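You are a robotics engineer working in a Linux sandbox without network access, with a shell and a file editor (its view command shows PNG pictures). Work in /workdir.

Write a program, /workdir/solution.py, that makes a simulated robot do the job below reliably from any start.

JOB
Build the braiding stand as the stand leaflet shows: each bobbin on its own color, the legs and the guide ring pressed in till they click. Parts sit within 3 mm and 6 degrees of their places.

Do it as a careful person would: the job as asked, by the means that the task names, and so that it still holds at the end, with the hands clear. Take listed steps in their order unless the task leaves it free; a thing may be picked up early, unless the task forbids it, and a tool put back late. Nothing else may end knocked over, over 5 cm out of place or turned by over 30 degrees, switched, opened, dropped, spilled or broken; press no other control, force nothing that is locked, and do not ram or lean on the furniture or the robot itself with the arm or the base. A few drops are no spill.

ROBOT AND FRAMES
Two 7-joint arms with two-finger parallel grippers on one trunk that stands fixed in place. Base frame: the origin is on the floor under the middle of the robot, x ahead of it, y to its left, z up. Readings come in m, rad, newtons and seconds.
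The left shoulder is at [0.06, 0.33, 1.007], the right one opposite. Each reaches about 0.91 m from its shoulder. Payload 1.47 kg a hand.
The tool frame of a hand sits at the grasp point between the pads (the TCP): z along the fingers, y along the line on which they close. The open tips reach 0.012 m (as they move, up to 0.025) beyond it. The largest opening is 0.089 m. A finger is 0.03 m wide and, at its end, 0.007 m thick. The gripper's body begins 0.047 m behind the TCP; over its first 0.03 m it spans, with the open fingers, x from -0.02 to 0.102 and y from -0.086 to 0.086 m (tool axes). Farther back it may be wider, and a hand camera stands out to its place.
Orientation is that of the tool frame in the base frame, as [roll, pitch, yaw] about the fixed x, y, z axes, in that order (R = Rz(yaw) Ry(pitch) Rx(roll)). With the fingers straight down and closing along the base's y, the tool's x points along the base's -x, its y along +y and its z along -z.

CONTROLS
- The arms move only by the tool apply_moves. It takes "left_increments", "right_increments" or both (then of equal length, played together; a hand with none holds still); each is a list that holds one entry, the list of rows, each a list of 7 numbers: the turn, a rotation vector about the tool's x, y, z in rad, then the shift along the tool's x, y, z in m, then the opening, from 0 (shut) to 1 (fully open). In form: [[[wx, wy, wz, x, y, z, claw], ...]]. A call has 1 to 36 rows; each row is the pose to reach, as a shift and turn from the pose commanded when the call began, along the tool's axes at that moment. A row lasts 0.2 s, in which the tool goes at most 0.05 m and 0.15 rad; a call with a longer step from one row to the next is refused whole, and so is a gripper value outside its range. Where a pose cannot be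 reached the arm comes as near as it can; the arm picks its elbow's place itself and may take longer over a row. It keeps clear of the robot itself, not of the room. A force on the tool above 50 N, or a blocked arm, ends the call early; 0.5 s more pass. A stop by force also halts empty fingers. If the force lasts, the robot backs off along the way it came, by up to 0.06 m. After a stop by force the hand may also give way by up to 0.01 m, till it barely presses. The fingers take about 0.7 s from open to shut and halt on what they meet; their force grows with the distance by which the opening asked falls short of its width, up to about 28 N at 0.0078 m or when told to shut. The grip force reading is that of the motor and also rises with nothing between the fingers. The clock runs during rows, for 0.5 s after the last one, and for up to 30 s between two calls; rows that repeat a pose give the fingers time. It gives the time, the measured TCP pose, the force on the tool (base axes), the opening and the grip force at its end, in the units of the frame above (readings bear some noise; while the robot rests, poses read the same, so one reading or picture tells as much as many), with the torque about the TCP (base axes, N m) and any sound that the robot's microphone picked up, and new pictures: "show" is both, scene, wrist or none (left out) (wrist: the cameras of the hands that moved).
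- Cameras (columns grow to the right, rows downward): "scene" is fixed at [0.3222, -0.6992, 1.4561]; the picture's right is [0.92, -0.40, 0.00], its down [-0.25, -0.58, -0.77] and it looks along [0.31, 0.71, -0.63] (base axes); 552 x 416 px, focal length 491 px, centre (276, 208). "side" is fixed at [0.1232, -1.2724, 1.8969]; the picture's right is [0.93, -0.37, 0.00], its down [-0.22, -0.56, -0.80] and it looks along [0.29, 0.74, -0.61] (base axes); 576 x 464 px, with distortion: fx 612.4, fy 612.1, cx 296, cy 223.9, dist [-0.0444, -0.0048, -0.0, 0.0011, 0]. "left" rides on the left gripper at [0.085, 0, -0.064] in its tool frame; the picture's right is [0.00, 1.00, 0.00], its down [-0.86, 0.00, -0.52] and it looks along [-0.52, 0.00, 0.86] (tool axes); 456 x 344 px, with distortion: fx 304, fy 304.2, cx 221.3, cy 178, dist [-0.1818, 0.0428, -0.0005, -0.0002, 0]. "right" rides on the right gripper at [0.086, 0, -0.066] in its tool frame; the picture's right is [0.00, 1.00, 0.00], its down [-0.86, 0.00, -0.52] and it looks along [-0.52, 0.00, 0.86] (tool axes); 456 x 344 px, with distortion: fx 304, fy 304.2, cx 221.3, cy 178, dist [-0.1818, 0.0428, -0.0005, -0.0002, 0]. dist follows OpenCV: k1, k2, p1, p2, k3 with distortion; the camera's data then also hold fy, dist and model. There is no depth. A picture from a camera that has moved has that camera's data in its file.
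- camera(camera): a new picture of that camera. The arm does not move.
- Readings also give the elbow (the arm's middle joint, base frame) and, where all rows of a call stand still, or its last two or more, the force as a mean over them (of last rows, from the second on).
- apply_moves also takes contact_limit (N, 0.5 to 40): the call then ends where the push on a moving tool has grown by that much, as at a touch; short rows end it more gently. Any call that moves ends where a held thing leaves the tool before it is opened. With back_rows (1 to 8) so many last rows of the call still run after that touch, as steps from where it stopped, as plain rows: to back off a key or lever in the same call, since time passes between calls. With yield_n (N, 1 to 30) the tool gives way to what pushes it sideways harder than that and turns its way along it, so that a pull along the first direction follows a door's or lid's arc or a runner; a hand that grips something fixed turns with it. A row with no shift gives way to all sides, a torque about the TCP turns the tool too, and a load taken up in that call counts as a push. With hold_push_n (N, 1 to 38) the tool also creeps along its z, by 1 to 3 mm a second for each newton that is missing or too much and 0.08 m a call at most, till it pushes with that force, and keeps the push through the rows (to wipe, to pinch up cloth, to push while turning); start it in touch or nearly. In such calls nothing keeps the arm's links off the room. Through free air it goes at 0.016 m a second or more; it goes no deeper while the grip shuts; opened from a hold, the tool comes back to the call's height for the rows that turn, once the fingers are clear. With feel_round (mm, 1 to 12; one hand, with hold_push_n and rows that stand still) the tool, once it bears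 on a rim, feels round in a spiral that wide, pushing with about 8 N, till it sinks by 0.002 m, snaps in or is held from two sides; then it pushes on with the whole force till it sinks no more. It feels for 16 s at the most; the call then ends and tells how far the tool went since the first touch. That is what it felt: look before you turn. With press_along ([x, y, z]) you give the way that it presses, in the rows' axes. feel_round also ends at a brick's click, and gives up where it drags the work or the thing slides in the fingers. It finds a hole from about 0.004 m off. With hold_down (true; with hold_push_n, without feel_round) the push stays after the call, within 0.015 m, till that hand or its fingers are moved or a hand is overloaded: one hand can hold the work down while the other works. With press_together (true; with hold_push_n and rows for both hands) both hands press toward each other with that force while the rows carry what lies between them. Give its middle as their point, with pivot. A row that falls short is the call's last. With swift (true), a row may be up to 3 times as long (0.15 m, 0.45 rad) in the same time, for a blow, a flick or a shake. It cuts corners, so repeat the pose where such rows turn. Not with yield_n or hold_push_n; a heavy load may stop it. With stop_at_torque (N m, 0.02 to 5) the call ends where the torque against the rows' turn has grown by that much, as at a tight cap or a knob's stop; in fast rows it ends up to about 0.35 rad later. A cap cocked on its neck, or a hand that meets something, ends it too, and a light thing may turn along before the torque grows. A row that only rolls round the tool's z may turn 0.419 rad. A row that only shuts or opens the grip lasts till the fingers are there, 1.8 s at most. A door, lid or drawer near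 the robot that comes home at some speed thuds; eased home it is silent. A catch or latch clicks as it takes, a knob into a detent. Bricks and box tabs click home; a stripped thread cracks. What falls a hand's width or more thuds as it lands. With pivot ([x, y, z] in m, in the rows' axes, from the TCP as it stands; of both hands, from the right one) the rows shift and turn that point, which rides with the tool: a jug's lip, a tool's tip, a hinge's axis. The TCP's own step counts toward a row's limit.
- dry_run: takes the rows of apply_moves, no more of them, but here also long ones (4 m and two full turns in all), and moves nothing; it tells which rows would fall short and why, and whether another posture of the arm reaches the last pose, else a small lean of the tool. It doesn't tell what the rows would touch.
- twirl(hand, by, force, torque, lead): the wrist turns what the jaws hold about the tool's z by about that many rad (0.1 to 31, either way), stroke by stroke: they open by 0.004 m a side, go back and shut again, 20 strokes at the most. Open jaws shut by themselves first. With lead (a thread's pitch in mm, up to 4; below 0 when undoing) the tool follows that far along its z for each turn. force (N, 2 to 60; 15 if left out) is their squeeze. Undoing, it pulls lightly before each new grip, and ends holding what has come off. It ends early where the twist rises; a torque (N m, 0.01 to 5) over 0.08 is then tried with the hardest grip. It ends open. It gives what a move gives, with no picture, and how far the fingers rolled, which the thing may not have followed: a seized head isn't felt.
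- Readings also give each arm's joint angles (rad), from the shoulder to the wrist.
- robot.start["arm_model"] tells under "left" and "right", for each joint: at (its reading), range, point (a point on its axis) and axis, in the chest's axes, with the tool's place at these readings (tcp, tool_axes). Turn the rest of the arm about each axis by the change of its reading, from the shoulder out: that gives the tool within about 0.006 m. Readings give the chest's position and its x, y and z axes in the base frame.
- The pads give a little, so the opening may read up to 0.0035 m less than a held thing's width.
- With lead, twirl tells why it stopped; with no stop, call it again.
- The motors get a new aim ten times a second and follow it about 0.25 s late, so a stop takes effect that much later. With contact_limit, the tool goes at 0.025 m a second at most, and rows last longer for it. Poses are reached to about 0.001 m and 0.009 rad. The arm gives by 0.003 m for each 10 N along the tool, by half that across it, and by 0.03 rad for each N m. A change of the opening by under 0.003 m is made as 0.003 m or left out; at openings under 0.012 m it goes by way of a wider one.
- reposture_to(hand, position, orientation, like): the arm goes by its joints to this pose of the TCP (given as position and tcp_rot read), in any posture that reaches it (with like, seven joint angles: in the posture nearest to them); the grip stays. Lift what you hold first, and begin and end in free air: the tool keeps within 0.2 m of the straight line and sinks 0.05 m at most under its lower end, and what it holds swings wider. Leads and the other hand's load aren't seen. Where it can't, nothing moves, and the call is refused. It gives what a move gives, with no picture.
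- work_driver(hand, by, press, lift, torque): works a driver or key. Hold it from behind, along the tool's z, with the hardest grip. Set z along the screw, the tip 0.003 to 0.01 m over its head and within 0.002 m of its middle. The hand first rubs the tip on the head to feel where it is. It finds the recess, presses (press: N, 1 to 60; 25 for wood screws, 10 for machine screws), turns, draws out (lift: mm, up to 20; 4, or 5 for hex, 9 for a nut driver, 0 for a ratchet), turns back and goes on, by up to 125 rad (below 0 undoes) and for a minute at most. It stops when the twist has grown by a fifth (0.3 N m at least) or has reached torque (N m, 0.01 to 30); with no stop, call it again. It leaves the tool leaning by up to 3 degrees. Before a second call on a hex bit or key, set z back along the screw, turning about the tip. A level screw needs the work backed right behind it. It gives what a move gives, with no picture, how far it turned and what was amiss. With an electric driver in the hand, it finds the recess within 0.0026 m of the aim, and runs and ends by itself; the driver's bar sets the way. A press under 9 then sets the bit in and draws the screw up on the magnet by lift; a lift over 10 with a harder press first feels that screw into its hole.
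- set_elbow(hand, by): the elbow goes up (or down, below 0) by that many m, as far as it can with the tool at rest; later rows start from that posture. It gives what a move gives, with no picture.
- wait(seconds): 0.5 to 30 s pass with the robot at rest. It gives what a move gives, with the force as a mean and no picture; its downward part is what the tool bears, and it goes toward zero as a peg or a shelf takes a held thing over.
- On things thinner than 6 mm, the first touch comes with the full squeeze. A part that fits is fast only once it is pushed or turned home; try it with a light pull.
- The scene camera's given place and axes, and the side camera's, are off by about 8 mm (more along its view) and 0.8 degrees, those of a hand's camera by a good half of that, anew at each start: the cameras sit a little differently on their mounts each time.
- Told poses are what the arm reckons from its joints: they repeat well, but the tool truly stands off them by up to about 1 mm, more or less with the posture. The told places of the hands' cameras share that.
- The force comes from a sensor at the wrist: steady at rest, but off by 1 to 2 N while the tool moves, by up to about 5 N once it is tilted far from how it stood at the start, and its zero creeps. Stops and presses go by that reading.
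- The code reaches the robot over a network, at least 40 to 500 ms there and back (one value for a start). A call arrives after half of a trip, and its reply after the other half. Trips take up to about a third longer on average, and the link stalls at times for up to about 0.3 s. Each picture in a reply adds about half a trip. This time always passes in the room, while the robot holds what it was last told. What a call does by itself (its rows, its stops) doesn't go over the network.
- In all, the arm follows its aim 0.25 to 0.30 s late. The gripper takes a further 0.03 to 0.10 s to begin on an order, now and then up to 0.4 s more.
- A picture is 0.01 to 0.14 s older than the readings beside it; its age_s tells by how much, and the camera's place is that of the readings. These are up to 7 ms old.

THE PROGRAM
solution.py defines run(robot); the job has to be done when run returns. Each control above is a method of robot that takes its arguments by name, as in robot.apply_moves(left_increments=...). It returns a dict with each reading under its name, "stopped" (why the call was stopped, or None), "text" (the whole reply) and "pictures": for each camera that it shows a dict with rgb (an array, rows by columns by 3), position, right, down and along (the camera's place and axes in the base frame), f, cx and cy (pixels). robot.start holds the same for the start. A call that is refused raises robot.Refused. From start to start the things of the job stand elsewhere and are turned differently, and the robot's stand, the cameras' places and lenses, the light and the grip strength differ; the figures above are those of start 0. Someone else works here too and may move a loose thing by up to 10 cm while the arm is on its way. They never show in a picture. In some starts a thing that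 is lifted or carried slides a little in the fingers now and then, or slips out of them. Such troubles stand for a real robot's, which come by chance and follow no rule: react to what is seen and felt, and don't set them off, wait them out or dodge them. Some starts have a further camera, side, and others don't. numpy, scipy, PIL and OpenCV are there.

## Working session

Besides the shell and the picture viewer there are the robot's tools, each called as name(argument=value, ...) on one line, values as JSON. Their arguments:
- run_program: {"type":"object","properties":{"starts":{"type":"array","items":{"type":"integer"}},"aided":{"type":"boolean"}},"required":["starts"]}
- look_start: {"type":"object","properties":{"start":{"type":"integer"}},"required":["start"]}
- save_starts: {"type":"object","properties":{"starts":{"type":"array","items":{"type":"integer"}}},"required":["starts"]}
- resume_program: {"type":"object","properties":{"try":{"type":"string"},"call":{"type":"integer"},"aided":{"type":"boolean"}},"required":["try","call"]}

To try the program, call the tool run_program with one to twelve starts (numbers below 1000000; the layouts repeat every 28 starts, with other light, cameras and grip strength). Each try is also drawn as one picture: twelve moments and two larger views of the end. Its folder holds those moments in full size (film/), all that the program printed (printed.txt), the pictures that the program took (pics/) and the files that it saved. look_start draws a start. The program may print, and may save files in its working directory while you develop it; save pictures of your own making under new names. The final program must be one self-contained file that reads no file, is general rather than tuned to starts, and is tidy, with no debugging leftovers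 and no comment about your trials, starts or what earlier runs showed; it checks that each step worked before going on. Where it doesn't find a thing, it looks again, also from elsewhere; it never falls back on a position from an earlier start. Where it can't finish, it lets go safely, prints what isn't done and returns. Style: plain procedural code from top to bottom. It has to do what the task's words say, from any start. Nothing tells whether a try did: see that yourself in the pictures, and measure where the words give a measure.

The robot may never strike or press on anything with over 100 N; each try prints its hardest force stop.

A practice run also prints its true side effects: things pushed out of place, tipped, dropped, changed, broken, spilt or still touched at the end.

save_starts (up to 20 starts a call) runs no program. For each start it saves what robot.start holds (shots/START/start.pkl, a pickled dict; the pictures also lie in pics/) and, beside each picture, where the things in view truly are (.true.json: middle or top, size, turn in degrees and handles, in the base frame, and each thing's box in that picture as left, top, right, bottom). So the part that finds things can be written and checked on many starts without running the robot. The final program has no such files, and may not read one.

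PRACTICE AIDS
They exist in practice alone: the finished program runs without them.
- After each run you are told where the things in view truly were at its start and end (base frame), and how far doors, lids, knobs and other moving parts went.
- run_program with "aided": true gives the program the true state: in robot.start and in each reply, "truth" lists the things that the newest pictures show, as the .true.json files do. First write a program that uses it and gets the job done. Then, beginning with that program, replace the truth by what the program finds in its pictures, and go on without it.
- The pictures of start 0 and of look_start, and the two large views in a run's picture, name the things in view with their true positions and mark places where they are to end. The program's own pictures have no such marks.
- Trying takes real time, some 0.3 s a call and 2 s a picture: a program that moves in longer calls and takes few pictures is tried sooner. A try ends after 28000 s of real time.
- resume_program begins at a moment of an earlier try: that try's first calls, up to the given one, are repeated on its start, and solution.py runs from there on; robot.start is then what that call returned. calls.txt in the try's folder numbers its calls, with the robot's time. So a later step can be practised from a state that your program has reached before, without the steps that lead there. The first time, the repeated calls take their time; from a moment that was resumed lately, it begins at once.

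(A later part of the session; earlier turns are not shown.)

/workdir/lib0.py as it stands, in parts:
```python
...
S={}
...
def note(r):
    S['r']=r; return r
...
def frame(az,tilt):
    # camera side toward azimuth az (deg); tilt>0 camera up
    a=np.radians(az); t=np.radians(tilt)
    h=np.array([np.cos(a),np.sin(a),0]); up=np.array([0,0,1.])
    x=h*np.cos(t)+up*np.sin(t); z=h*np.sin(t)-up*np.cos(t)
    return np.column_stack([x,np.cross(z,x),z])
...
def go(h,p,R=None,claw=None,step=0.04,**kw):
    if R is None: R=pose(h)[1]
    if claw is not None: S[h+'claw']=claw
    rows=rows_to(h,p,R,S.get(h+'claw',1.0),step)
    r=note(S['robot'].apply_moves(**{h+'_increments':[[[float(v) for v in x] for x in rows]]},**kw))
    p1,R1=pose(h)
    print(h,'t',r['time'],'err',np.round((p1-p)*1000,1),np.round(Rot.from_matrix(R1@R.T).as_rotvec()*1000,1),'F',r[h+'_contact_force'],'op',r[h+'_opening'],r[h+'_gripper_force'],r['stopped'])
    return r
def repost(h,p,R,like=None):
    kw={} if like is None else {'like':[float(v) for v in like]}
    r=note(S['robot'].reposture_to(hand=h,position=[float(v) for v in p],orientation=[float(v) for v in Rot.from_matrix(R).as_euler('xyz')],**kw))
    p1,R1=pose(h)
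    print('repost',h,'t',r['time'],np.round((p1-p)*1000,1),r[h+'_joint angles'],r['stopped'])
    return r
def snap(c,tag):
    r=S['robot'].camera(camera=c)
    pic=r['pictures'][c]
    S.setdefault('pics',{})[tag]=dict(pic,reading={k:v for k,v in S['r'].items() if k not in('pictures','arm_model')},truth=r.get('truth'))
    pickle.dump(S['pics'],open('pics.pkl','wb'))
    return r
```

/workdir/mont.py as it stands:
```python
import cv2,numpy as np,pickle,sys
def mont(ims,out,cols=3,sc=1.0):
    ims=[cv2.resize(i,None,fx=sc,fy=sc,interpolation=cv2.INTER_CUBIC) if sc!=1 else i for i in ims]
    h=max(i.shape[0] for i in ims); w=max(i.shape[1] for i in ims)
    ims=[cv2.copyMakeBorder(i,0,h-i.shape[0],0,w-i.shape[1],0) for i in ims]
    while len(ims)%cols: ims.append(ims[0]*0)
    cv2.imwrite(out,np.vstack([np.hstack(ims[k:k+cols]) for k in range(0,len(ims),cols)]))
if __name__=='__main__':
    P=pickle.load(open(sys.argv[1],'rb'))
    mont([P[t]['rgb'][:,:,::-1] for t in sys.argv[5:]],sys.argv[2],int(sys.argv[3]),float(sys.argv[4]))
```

View /workdir/v/a.png

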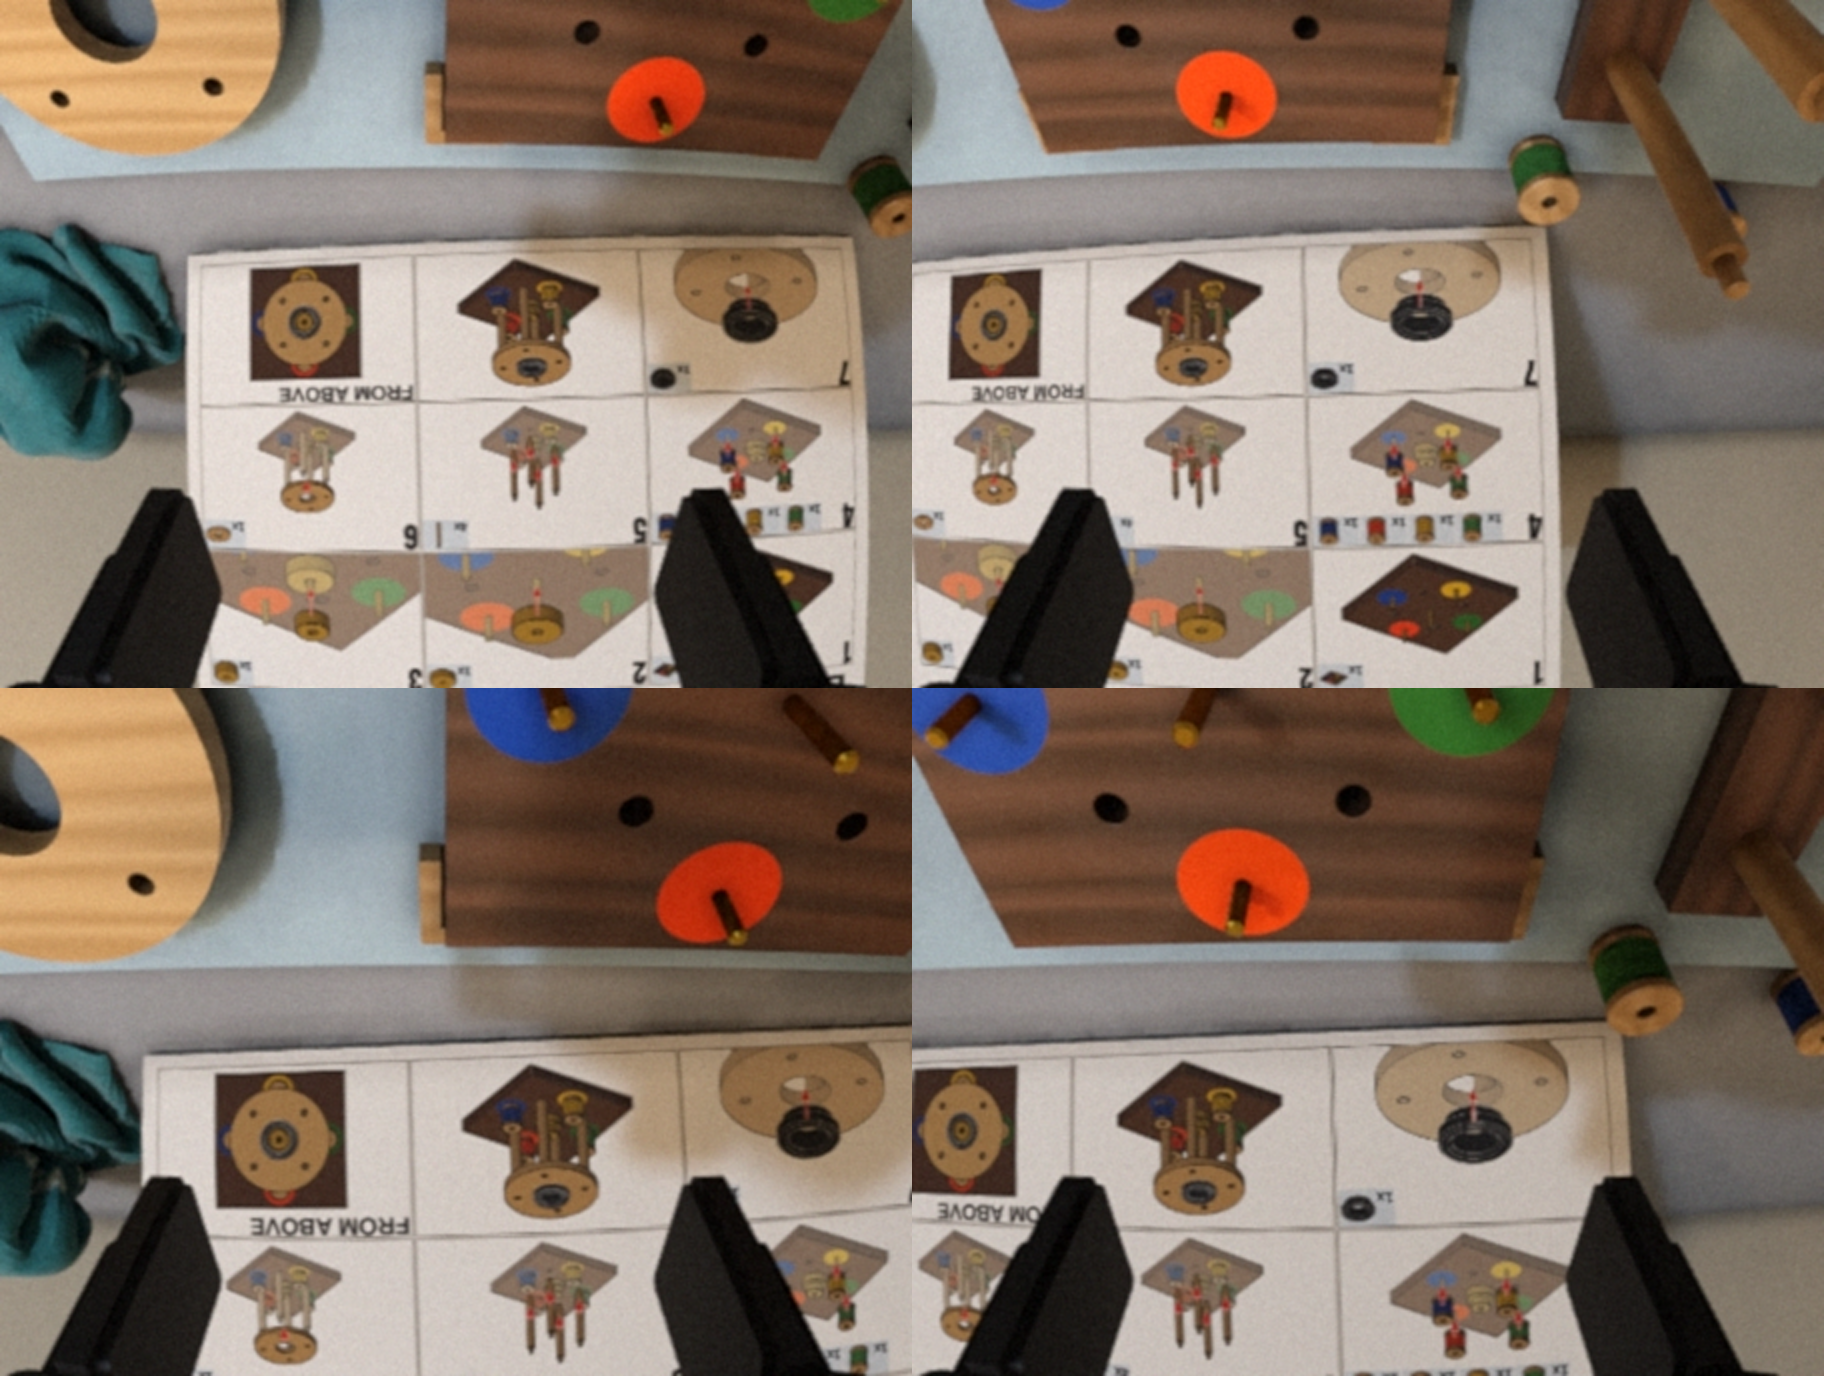

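View /workdir/v/b.png

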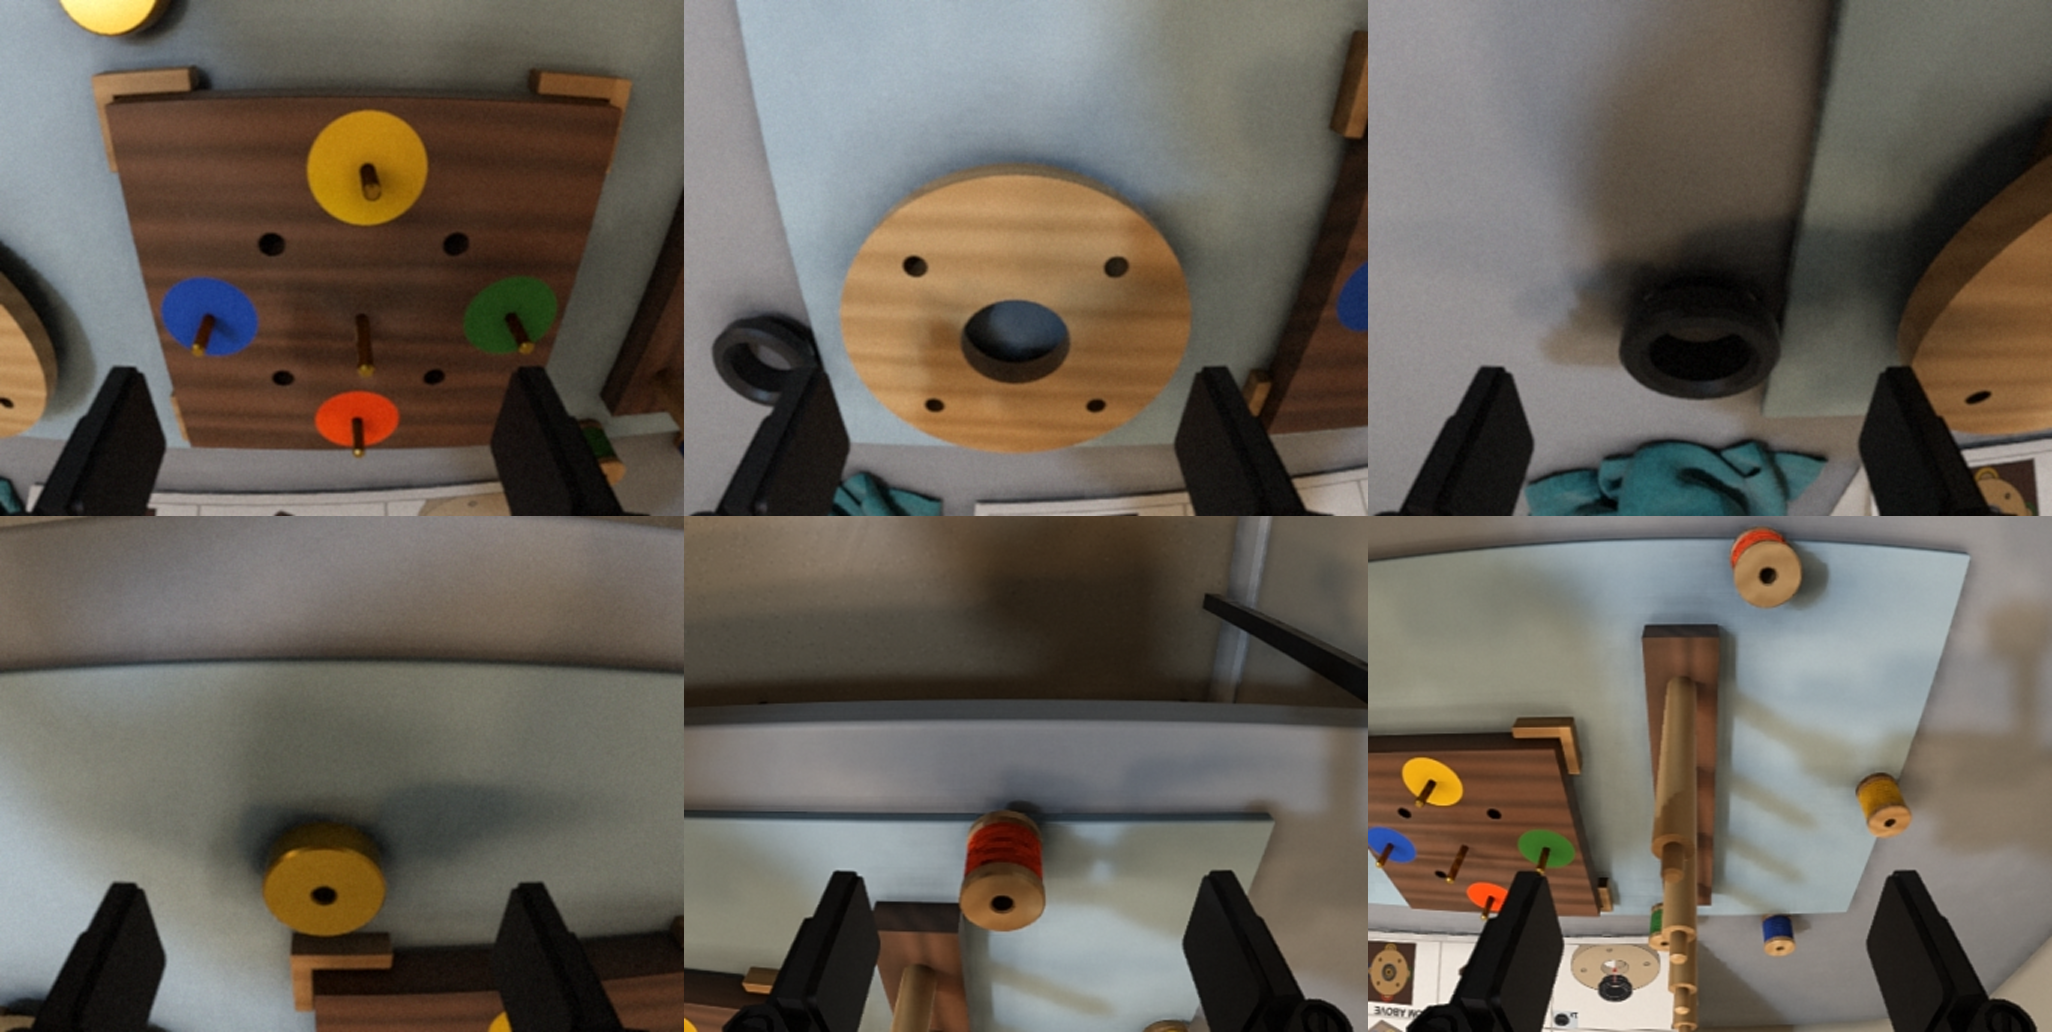

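View /workdir/v/c.png

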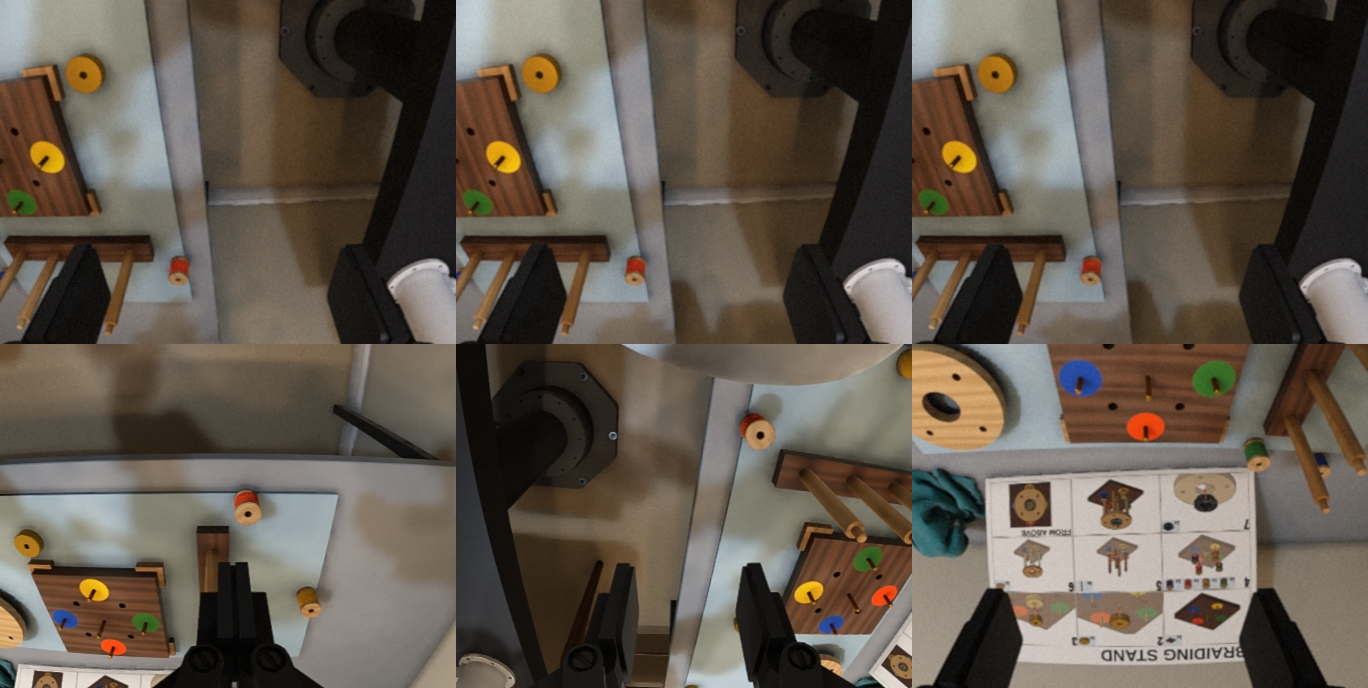

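```bash
cd /workdir; cat > kin.py <<'E'
import numpy as np
from scipy.spatial.transform import Rotation as Rot
def skew(a): return np.array([[0,-a[2],a[1]],[a[2],0,-a[0]],[-a[1],a[0],0]])
def rodr(a,t):
    K=skew(a); return np.eye(3)+np.sin(t)*K+(1-np.cos(t))*K@K
def arm(start,h):
    m=start['arm_model'][h]; C=np.array(start['chest axes']).T; c=np.array(start['chest position'])
    ax=np.array(m['axis'])@C.T; ax/=np.linalg.norm(ax,axis=1)[:,None]
    return dict(at=np.array(m['at']),lo=np.array(m['range'])[:,0],hi=np.array(m['range'])[:,1],pt=np.array(m['point'])@C.T+c,ax=ax,tcp=C@np.array(m['tcp'])+c,R=C@np.array(m['tool_axes']).T)
def fk(A,q):
    R=np.eye(3); t=np.zeros(3); P=[];X=[]
    for i in range(7):
        P.append(R@A['pt'][i]+t); X.append(R@A['ax'][i])
        Q=rodr(A['ax'][i],q[i]-A['at'][i]); t=t+R@(A['pt'][i]-Q@A['pt'][i]); R=R@Q
    return R@A['tcp']+t,R@A['R'],np.array(P),np.array(X)
def ik(A,p,R,q,ref=None,n=100):
    q=np.array(q,float)
    for k in range(n):
        pp,RR,P,X=fk(A,q)
        e=np.r_[p-pp,0.3*Rot.from_matrix(R@RR.T).as_rotvec()]
        J=np.vstack([np.cross(X,pp-P).T,0.3*X.T])
        Ji=J.T@np.linalg.inv(J@J.T+1e-4*np.eye(6))
        dq=Ji@e
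        if ref is not None and k<n-10: dq+=0.2*(np.eye(7)-Ji@J)@(ref-q)
        dq*=min(1,0.3/max(1e-9,np.abs(dq).max()))
        q=np.clip(q+dq,A['lo']+.05,A['hi']-.05)
    return q,np.linalg.norm(e)
E
python3 -c "
import pickle,numpy as np
from kin import *
np.set_printoptions(precision=4,suppress=True,linewidth=150)
for st in [0,1,3]:
  s=pickle.load(open(f'shots/{st}/start.pkl','rb'))
  for h in ['left','right']:
    A=arm(s,h); p,R,P,X=fk(A,np.zeros(7)); print(h,p,R.ravel()); 
    if st==0: print(np.c_[P,X])
s=pickle.load(open(f'shots/0/start.pkl','rb'))
P=pickle.load(open('runs/004_start0/pics.pkl','rb'))
for t,v in P.items():
    r=v['reading']
    for h in ['left','right']:
        p,R,PP,X=fk(arm(s,h),r[h+'_joint angles']); print(t,h,r[h+'_joint angles'],(p-r[h+'_position'])*1000,r[h+'_elbow']) if h=='right' or t in('bob1','leg1') else 0
"

```

```text
left [-0.041   0.33    1.8893] [-1.     -0.0001 -0.0002  0.0001 -1.     -0.     -0.0002 -0.      1.    ]
[[ 0.0602  0.3301  1.007   0.      0.     -1.    ]
 [ 0.0602  0.3301  1.007   0.0002  1.      0.    ]
 [ 0.0602  0.33    1.3     0.0001 -0.     -1.    ]
 [ 0.1127  0.3301  1.3     0.0002  1.      0.    ]
 [ 0.0351  0.3301  1.6426  0.0001  0.     -1.    ]
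 [ 0.0351  0.3301  1.6426  0.0001  1.      0.    ]
 [-0.0409  0.3301  1.7395  0.0002  0.     -1.    ]]
right [-0.041  -0.33    1.8894] [-1.     -0.0002 -0.      0.0002 -1.     -0.     -0.     -0.      1.    ]
[[ 0.06   -0.3299  1.007   0.      0.      1.    ]
 [ 0.06   -0.3299  1.007   0.0002  1.      0.    ]
 [ 0.06   -0.3299  1.3     0.      0.      1.    ]
 [ 0.1125 -0.3299  1.3     0.0002  1.     -0.    ]
 [ 0.035  -0.3299  1.6426 -0.0001  0.0001  1.    ]
 [ 0.035  -0.3299  1.6426  0.0001  1.      0.    ]
 [-0.041  -0.3299  1.7396 -0.     -0.      1.    ]]
left [-0.0412  0.3299  1.8892] [-1.  0. -0. -0. -1. -0. -0. -0.  1.]
right [-0.0413 -0.3301  1.8893] [-1.     -0.0002 -0.0001  0.0002 -1.      0.     -0.0001  0.      1.    ]
left [-0.0411  0.3299  1.8892] [-1.     -0.0002 -0.0001  0.0002 -1.      0.     -0.0001  0.      1.    ]
right [-0.0412 -0.3301  1.8892] [-1.     -0.0005  0.      0.0005 -1.     -0.0001  0.     -0.0001  1.    ]
leaf1 right [0.956, 0.309, -0.401, 1.695, -0.248, 0.738, -2.393] [-0.1773  0.2746  0.1948] [0.155, -0.2308, 1.2709]
leaf2 right [0.672, 0.552, -0.354, 1.436, 0.021, 0.775, -2.754] [ 0.0961  0.1624 -0.8977] [0.2239, -0.2228, 1.231]
leaf3 right [0.735, 0.922, -0.291, 0.792, -0.012, 1.08, -2.539] [-0.226   1.0424  0.5974] [0.2658, -0.1639, 1.1439]
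leaf4 right [0.592, 0.719, -0.288, 1.365, 0.063, 0.724, -2.773] [0.1333 0.2647 0.4131] [0.2599, -0.214, 1.1939]
leaf5 right [0.684, 1.038, -0.297, 0.794, 0.059, 1.002, -2.59] [ 0.4322 -0.5301  0.6041] [0.2849, -0.1659, 1.112]
base1 right [0.606, 0.888, -0.18, 1.044, 0.147, 1.215, -2.7] [-0.4064  0.4179  0.093 ] [0.2789, -0.1902, 1.152]
top1 right [0.384, 0.682, -0.262, 1.442, 0.187, 1.044, -3.06] [-0.1082 -0.1557 -0.1203] [0.273, -0.2591, 1.2031]
ring1 right [-0.131, 0.681, 0.134, 1.663, -0.147, 0.548, -3.061] [ 0.761  -0.0949  0.2997] [0.2841, -0.3532, 1.2019]
large1 right [0.134, 0.504, 0.389, 1.913, -0.264, 0.777, -2.47] [ 0.5956 -0.4448  0.7147] [0.2399, -0.286, 1.24]
bob1 left [2.14, -0.267, -1.923, 2.4, -0.401, 0.684, -2.621] [-0.3508  0.5263 -0.1725] [0.1532, 0.3829, 1.2851]
bob1 right [-0.033, -0.124, 0.45, 2.215, 0.066, 1.042, -2.763] [-0.4535  0.5635 -0.3504] [0.0709, -0.308, 1.304]
leg1 left [1.646, 0.113, -1.384, 2.173, 0.084, 0.784, -2.925] [ 0.1962  0.2311 -0.0717] [0.108, 0.2841, 1.2968]
leg1 right [-0.033, -0.124, 0.45, 2.215, 0.066, 1.042, -2.763] [-0.4535  0.4635 -0.3504] [0.0709, -0.3079, 1.3041]
hand1 right [3.06, -1.911, -0.571, 1.927, -1.648, 2.545, -3.054] [0.1501 0.0684 0.0889] [0.3521, -0.3259, 0.9512]
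hand2 right [3.06, -1.911, -0.571, 1.927, -1.648, 2.545, -3.054] [0.0501 0.0684 0.0889] [0.3521, -0.3259, 0.9512]
own0 right [3.06, -1.911, -0.571, 1.927, -1.648, 2.545, -3.054] [0.0501 0.0684 0.0889] [0.3521, -0.3259, 0.9512]
hand3 right [3.06, -1.911, -0.572, 1.925, -1.648, 2.545, -3.054] [ 0.0208 -0.0743 -0.2735] [0.3521, -0.3259, 0.9512]
hand4 right [3.06, -1.909, -0.572, 1.925, -1.648, 2.543, -3.054] [0.1131 0.1079 0.5767] [0.3521, -0.3259, 0.9512]
own5 right [3.06, -1.909, -0.572, 1.925, -1.648, 2.543, -3.054] [0.1131 0.1079 0.5767] [0.3521, -0.3259, 0.9512]
hand5 right [3.06, -1.909, -0.572, 1.925, -1.648, 2.543, -3.054] [0.1131 0.2079 0.5767] [0.3521, -0.3259, 0.9512]
```

```bash
cd /workdir; cat > body.py <<'E'
def goq(h,p,R,ref):
    A=arm(S['robot'].start,h); q,e=ik(A,np.array(p),R,ref,np.array(ref)); print('ik',np.round(q,2),e)
    return repost(h,p,R,q)
def run(robot):
    S['robot']=robot; note(robot.start)
    ref=[0.3,0,0,1.8,0,1.2,0]
    go('left',[0.52,0.22,1.05])
    z=np.array([.52,.854,0]); x=np.array([.854,-.52,0]); R=np.column_stack([x,np.cross(z,x),z]); R=Rot.from_matrix(R).as_matrix()
    cam=np.array([0.52,-0.12,1.15]); p=cam-R@np.array([.085,0,-.064])
    go('right',[0.42,-0.15,1.1])
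    goq('right',p,R,[-0.6,-0.3,0,2.0,0.8,0.3,0])
    snap('right','h180')
    go('left',[0.52,0.22,1.05],frame(180,0),claw=0.0);go('left',[0.52,0.22,1.05],frame(180,0),claw=0.0); snap('right','h180c')
    go('left',[0.52,0.22,1.05],frame(270,0)); snap('right','h270c')
    go('left',[0.52,0.22,1.05],frame(0,0)); snap('right','h0c')
    go('left',[0.52,0.22,1.05],frame(90,0)); snap('right','h90c')
    go('left',[0.52,0.22,1.05],frame(90,0),claw=0.5);  snap('right','h90h')
    go('left',[0.52,0.22,1.05],frame(90,0),claw=1.0);  snap('right','h90')
    # side views of parts with the left hand
    go('left',[0.52,0.3,1.05],frame(0,0))
    go('right',[0.40,-0.3,1.15])
    goq('right',[0.45,-0.4,1.05],frame(0,0),ref)
    k=0
    for tgt,name in [([0.69,0.015,0.77],'base'),([0.71,-0.21,0.775],'top')]:
      for az,tilt,d in [(30,30,0.22),(60,10,0.2),(0,15,0.2),(-40,10,0.2),(100,0,0.2),(150,-10,0.2)]:
        R=frame(az,tilt); c=np.array(tgt)-d*R@np.array([-.52,0,.854]); p=c-R@np.array([.085,0,-.064])
        if name=='base' and az in(60,100): p[2]+=0.04
        if k==0: go('right',[0.55,-0.15,1.0],R)
        go('right',p,R); snap('right',f'{name}{az}'); k+=1
        print(S['r']['right_joint angles'])
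    go('right',[0.55,-0.3,0.95],frame(150,0))
    tgt=np.array([0.746,-0.338,0.75])
    for az,tilt,d in [(160,-25,0.16),(90,0,0.2),(0,30,0.16),(-60,0,0.16)]:
        R=frame(az,tilt); c=np.array(tgt)-d*R@np.array([-.52,0,.854]); p=c-R@np.array([.085,0,-.064])
        go('right',p+[0,0,0.08],R); go('right',p,R); snap('right',f'ring{az}'); go('right',p+[0,0,0.08],R)
        print(S['r']['right_joint angles'])
E
cat lib0.py kin.py body.py > solution.py
```

```text
(no output)
```

run_program(starts=[0])

```text
start 0: the program ran to its end; ended at 86 s after 62 calls; force stops 0; side effects: none; picture: runs/005_start0/film.png
truly, at the start (base frame, m): large counterweight middle [0.556, -0.073, 0.755], turned -117.0 degrees; small counterweight middle [0.499, -0.291, 0.755], turned -81.0 degrees; wound bobbin middle [0.831, 0.271, 0.758], turned -146.0 degrees; wound bobbin middle [0.493, 0.225, 0.766], turned 153.0 degrees; wound bobbin middle [0.65, 0.323, 0.766], turned 125.0 degrees; wound bobbin middle [0.805, 0.164, 0.766], turned -99.0 degrees; round stand top middle [0.71, -0.21, 0.77], turned -90.0 degrees; stand leg middle [0.56, 0.185, 0.823], turned -90.0 degrees; stand leg middle [0.62, 0.185, 0.823], turned -90.0 degrees; stand leg middle [0.68, 0.185, 0.823], turned -90.0 degrees; stand leg middle [0.74, 0.185, 0.823], turned -90.0 degrees; guide ring middle [0.746, -0.338, 0.75], turned 68.0 degrees; stand parts board middle [0.65, 0.015, 0.753], turned -90.0 degrees; stand base middle [0.69, 0.015, 0.776], turned -90.0 degrees
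truly, at the end (base frame, m): large counterweight middle [0.556, -0.073, 0.755], turned -117.0 degrees; small counterweight middle [0.499, -0.291, 0.755], turned -81.0 degrees; wound bobbin middle [0.831, 0.271, 0.758], turned -146.0 degrees; wound bobbin middle [0.493, 0.225, 0.766], turned 153.0 degrees; wound bobbin middle [0.65, 0.323, 0.766], turned 125.0 degrees; wound bobbin middle [0.805, 0.164, 0.766], turned -99.0 degrees; round stand top middle [0.71, -0.21, 0.77], turned -90.0 degrees; stand leg middle [0.56, 0.185, 0.823], turned -90.0 degrees; stand leg middle [0.62, 0.185, 0.823], turned -90.0 degrees; stand leg middle [0.68, 0.185, 0.823], turned -90.0 degrees; stand leg middle [0.74, 0.185, 0.823], turned -90.0 degrees; guide ring middle [0.746, -0.338, 0.75], turned 68.0 degrees; teal t-shirt middle [0.953, -0.361, 0.772], its own corners (two of the hem, then the upper outer ends) [[0.874, -0.366, 0.741], [0.946, -0.357, 0.741], [1.002, -0.459, 0.741], [0.898, -0.284, 0.741]], the middle of its top edge [1.037, -0.384, 0.745], 20% lying open; stand base middle [0.69, 0.015, 0.776], turned -90.0 degrees; stand leaflet middle [0.966, -0.022, 0.873], turned -87.0 degrees; stand parts board middle [0.65, 0.015, 0.753], turned -90.0 degrees
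9, 1.203]
right t 43.6 err [-0.2 -5.4 -9. ] [  28.5  -45.7 -574.9] F [0.3, -0.3, -0.2] op 0.0888 0.0 None
[0.517, 1.182, 0.04, 0.379, -0.051, 1.527, -0.639]
right t 46.8 err [-0.6  0.4 -0.6] [-3.2 -4.4  3.9] F [0.0, -0.6, 0.0] op 0.0888 0.2 None
[0.504, 0.864, 0.162, 1.073, -0.314, 1.15, -1.897]
right t 50.9 err [-1.2  0.3  0.5] [ 2.7  3.4 -5.3] F [-0.3, 0.1, -0.1] op 0.0888 0.1 None
[0.096, 0.34, 0.056, 1.991, 0.496, 0.36, -0.799]
right t 52.7 err [ 0.4 -1.6 -0.2] [1.2 1.1 2.1] F [0.2, -0.2, -0.1] op 0.0888 0.2 None
[0.152, 0.651, -0.017, 1.398, 0.18, 0.993, -1.002]
right t 55.3 err [-0.4  0.7  0.6] [-1.6 -5.2 -5.4] F [0.3, -0.6, -0.5] op 0.0888 0.0 None
[0.454, 0.534, -0.3, 1.669, 0.145, 0.7, 0.12]
right t 57.3 err [ 0.1  0.3 -0.4] [-0.9  1.4 -2.1] F [-0.2, -0.4, 0.1] op 0.0888 0.0 None
[0.548, 0.702, -0.452, 1.393, 0.176, 0.997, 0.819]
right t 61.9 err [0.1 0.3 0. ] [-2.6  3.2 10.7] F [-0.4, -0.4, -0.5] op 0.0888 0.0 None
[0.173, 0.757, 0.063, 1.192, -0.047, 1.196, -1.518]
right t 64.0 err [-0.5  0.5  0.1] [-3.1 -2.2 -7.3] F [0.2, -0.4, -0.2] op 0.0888 0.0 None
[0.117, 0.55, 0.175, 1.592, -0.279, 0.899, -2.187]
right t 66.0 err [ 0.6 -1.6 -0.9] [ 8.3  3.3 -0. ] F [-0.5, -0.9, -0.1] op 0.0888 0.1 None
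right t 67.8 err [-0.1  1.1  0. ] [-0.4  0.5  5.2] F [0.3, -0.4, -0.1] op 0.0888 0.1 None
right t 69.0 err [ 1.  -0.3  0.4] [-3.  -3.9 -6.2] F [-0.1, -0.3, -0.2] op 0.0888 0.1 None
right t 70.3 err [-0.7 -0.1  0.4] [-1.2  0.8  2.8] F [0.2, -0.1, -0.2] op 0.0888 0.1 None
[-0.038, 0.457, 0.077, 1.782, -0.382, 0.524, -2.477]
right t 73.3 err [ 0.8 -0.4 -0.7] [4.  3.6 0.2] F [-0.4, -0.2, -0.2] op 0.0888 0.2 None
right t 74.4 err [-0.7  0.2  0.2] [-4.  -1.6  0.2] F [-0.1, 0.0, 0.0] op 0.0888 0.0 None
right t 75.6 err [ 0.1 -0.1 -1.4] [ 0.  -1.6  0.2] F [-0.1, 0.1, -1.4] op 0.0888 0.1 None
[0.014, 0.885, 0.003, 0.824, -0.002, 1.433, -1.553]
right t 78.9 err [ 0.3 -0.5  1.7] [0.5 1.6 0.3] F [-0.1, -0.2, -0.3] op 0.0888 0.0 None
right t 80.1 err [0.6 0.5 0.3] [ 1.4 -0.4 -1.2] F [-0.4, -0.1, -0.5] op 0.0888 0.1 None
right t 81.3 err [-0.8 -0.2 -0.7] [ 0.4  1.6 -1.8] F [-0.3, -0.8, -0.7] op 0.0888 0.1 None
[0.26, 0.417, -0.272, 1.951, 0.332, 0.278, -0.257]
right t 83.7 err [0.7 0.3 0.2] [ 0.2 -6.3  0.2] F [0.2, -0.3, -0.3] op 0.0888 0.0 None
right t 84.9 err [-0.2  0.7  1.7] [-3.4 -0.1  1.2] F [-0.6, 0.0, 0.2] op 0.0888 0.0 None
right t 86.1 err [-0.7 -1.3 -2.3] [-1.8  3.1  0.2] F [0.3, -0.1, -0.2] op 0.0888 0.1 None
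[0.23, 0.923, -0.496, 0.932, 0.396, 1.368, 0.876]
```

```bash
cd /workdir; head -32 runs/005_start0/printed.txt | cut -c1-150; python3 -c "
import pickle,cv2,numpy as np
from mont import mont
P=pickle.load(open('runs/005_start0/pics.pkl','rb'))
mont([np.rot90(P[t]['rgb'][:,:,::-1],1) for t in 'h180 h180c h270c h0c h90c h90'.split()],'v/a.png',3,1.6)
print(list(P))
mont([P[t]['rgb'][:,:,::-1] for t in 'base30 base0 top30 top100 ring160 ring90 ring0 ring-60'.split()],'v/b.png',4,1)
"
```

```text
left t 1.0 err [0.  0.6 0.3] [-2.2  2.   0. ] F [0.0, 0.6, 0.0] op 0.0888 0.1 None
right t 2.1 err [ 0.1 -0.2  0.1] [-0.  2. -0.] F [0.2, -0.7, 0.4] op 0.0888 0.1 None
ik [-0.06 -0.44  0.45  2.48  2.24  0.88 -0.66] 8.06532178439912e-16
repost right t 5.6 [ 0.4  0.3 -0.8] [-0.04, -0.435, 0.44, 2.475, 2.244, 0.883, -0.67] None
left t 7.1 err [-0.1  0.  -0.2] [-0.6  0.  -1.6] F [0.0, -0.3, 0.2] op 0.0 19.2 None
left t 7.9 err [-0.1  0.  -0.2] [-0.6  0.  -1.6] F [0.0, -0.2, 0.1] op 0.0 19.0 None
left t 11.3 err [0.3 0.7 0.3] [-0.   1.6  6.8] F [0.1, -0.4, 0.4] op 0.0 19.4 None
left t 14.7 err [ 0.  -0.5  0.3] [1.6 2.  2. ] F [0.4, -0.1, 0.5] op 0.0 19.2 None
left t 18.1 err [ 0.3 -0.2 -0.3] [ 0.   0.4 -5.8] F [-0.1, -0.3, 0.3] op 0.0 19.0 None
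left t 19.6 err [-0.5  0.3 -0.3] [ 0.  -0.6  3.2] F [0.2, -0.3, 0.4] op 0.0444 0.1 None
left t 21.1 err [ 0.2 -0.2  0.7] [-0.  -0.6 -1.8] F [-0.1, -0.3, 0.6] op 0.0888 0.0 None
left t 24.5 err [-0.4  0.3 -0.3] [-1.6  2.  -5. ] F [-0.1, -0.1, 0.2] op 0.0888 0.0 None
right t 26.9 err [-1.   0.1  1.2] [ 0. -0. -1.] F [0.4, 0.0, -0.1] op 0.0888 0.1 None
ik [ 0.09 -0.29 -0.23  2.09 -0.07  1.33 -0.12] 2.536864424507384e-16
repost right t 29.3 [ 0.4 -0.2  0.1] [0.07, -0.286, -0.213, 2.089, -0.065, 1.333, -0.117] None
right t 31.4 err [-0.7  0.8  0.5] [ 1.9  2.9 -1.8] F [0.1, -0.4, -0.6] op 0.0888 0.2 None
right t 33.2 err [0.5 0.4 0.6] [-2.  -2.8 -0.4] F [0.0, -0.5, 0.1] op 0.0888 0.1 None
[0.504, 0.499, -0.005, 1.803, 0.037, 0.314, -0.056]
right t 35.0 err [-1.1 -0.3 -0.5] [-0.8 -0.2  3.7] F [0.0, -0.2, -0.1] op 0.0888 0.0 None
[0.394, 0.855, 0.15, 0.972, -0.021, 1.171, -0.559]
right t 37.7 err [0.3 0.5 0.5] [ 5.4 -3.2  1.5] F [0.0, -0.2, -0.2] op 0.0888 0.0 None
[0.667, 0.764, -0.185, 1.279, -0.007, 0.876, 0.552]
right t 39.8 err [-0.1 -1.2 -0.7] [-3.   1.9 -2.5] F [0.6, -0.9, -0.3] op 0.0888 0.1 None
[0.672, 1.033, -0.297, 0.773, 0.093, 1.299, 1.203]
right t 43.6 err [-0.2 -5.4 -9. ] [  28.5  -45.7 -574.9] F [0.3, -0.3, -0.2] op 0.0888 0.0 None
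[0.517, 1.182, 0.04, 0.379, -0.051, 1.527, -0.639]
right t 46.8 err [-0.6  0.4 -0.6] [-3.2 -4.4  3.9] F [0.0, -0.6, 0.0] op 0.0888 0.2 None
[0.504, 0.864, 0.162, 1.073, -0.314, 1.15, -1.897]
right t 50.9 err [-1.2  0.3  0.5] [ 2.7  3.4 -5.3] F [-0.3, 0.1, -0.1] op 0.0888 0.1 None
[0.096, 0.34, 0.056, 1.991, 0.496, 0.36, -0.799]
right t 52.7 err [ 0.4 -1.6 -0.2] [1.2 1.1 2.1] F [0.2, -0.2, -0.1] op 0.0888 0.2 None
[0.152, 0.651, -0.017, 1.398, 0.18, 0.993, -1.002]
['h180', 'h180c', 'h270c', 'h0c', 'h90c', 'h90h', 'h90', 'base30', 'base60', 'base0', 'base-40', 'base100', 'base150', 'top30', 'top60', 'top0', 'top-40', 'top100', 'top150', 'ring160', 'ring90', 'ring0', 'ring-60']
```

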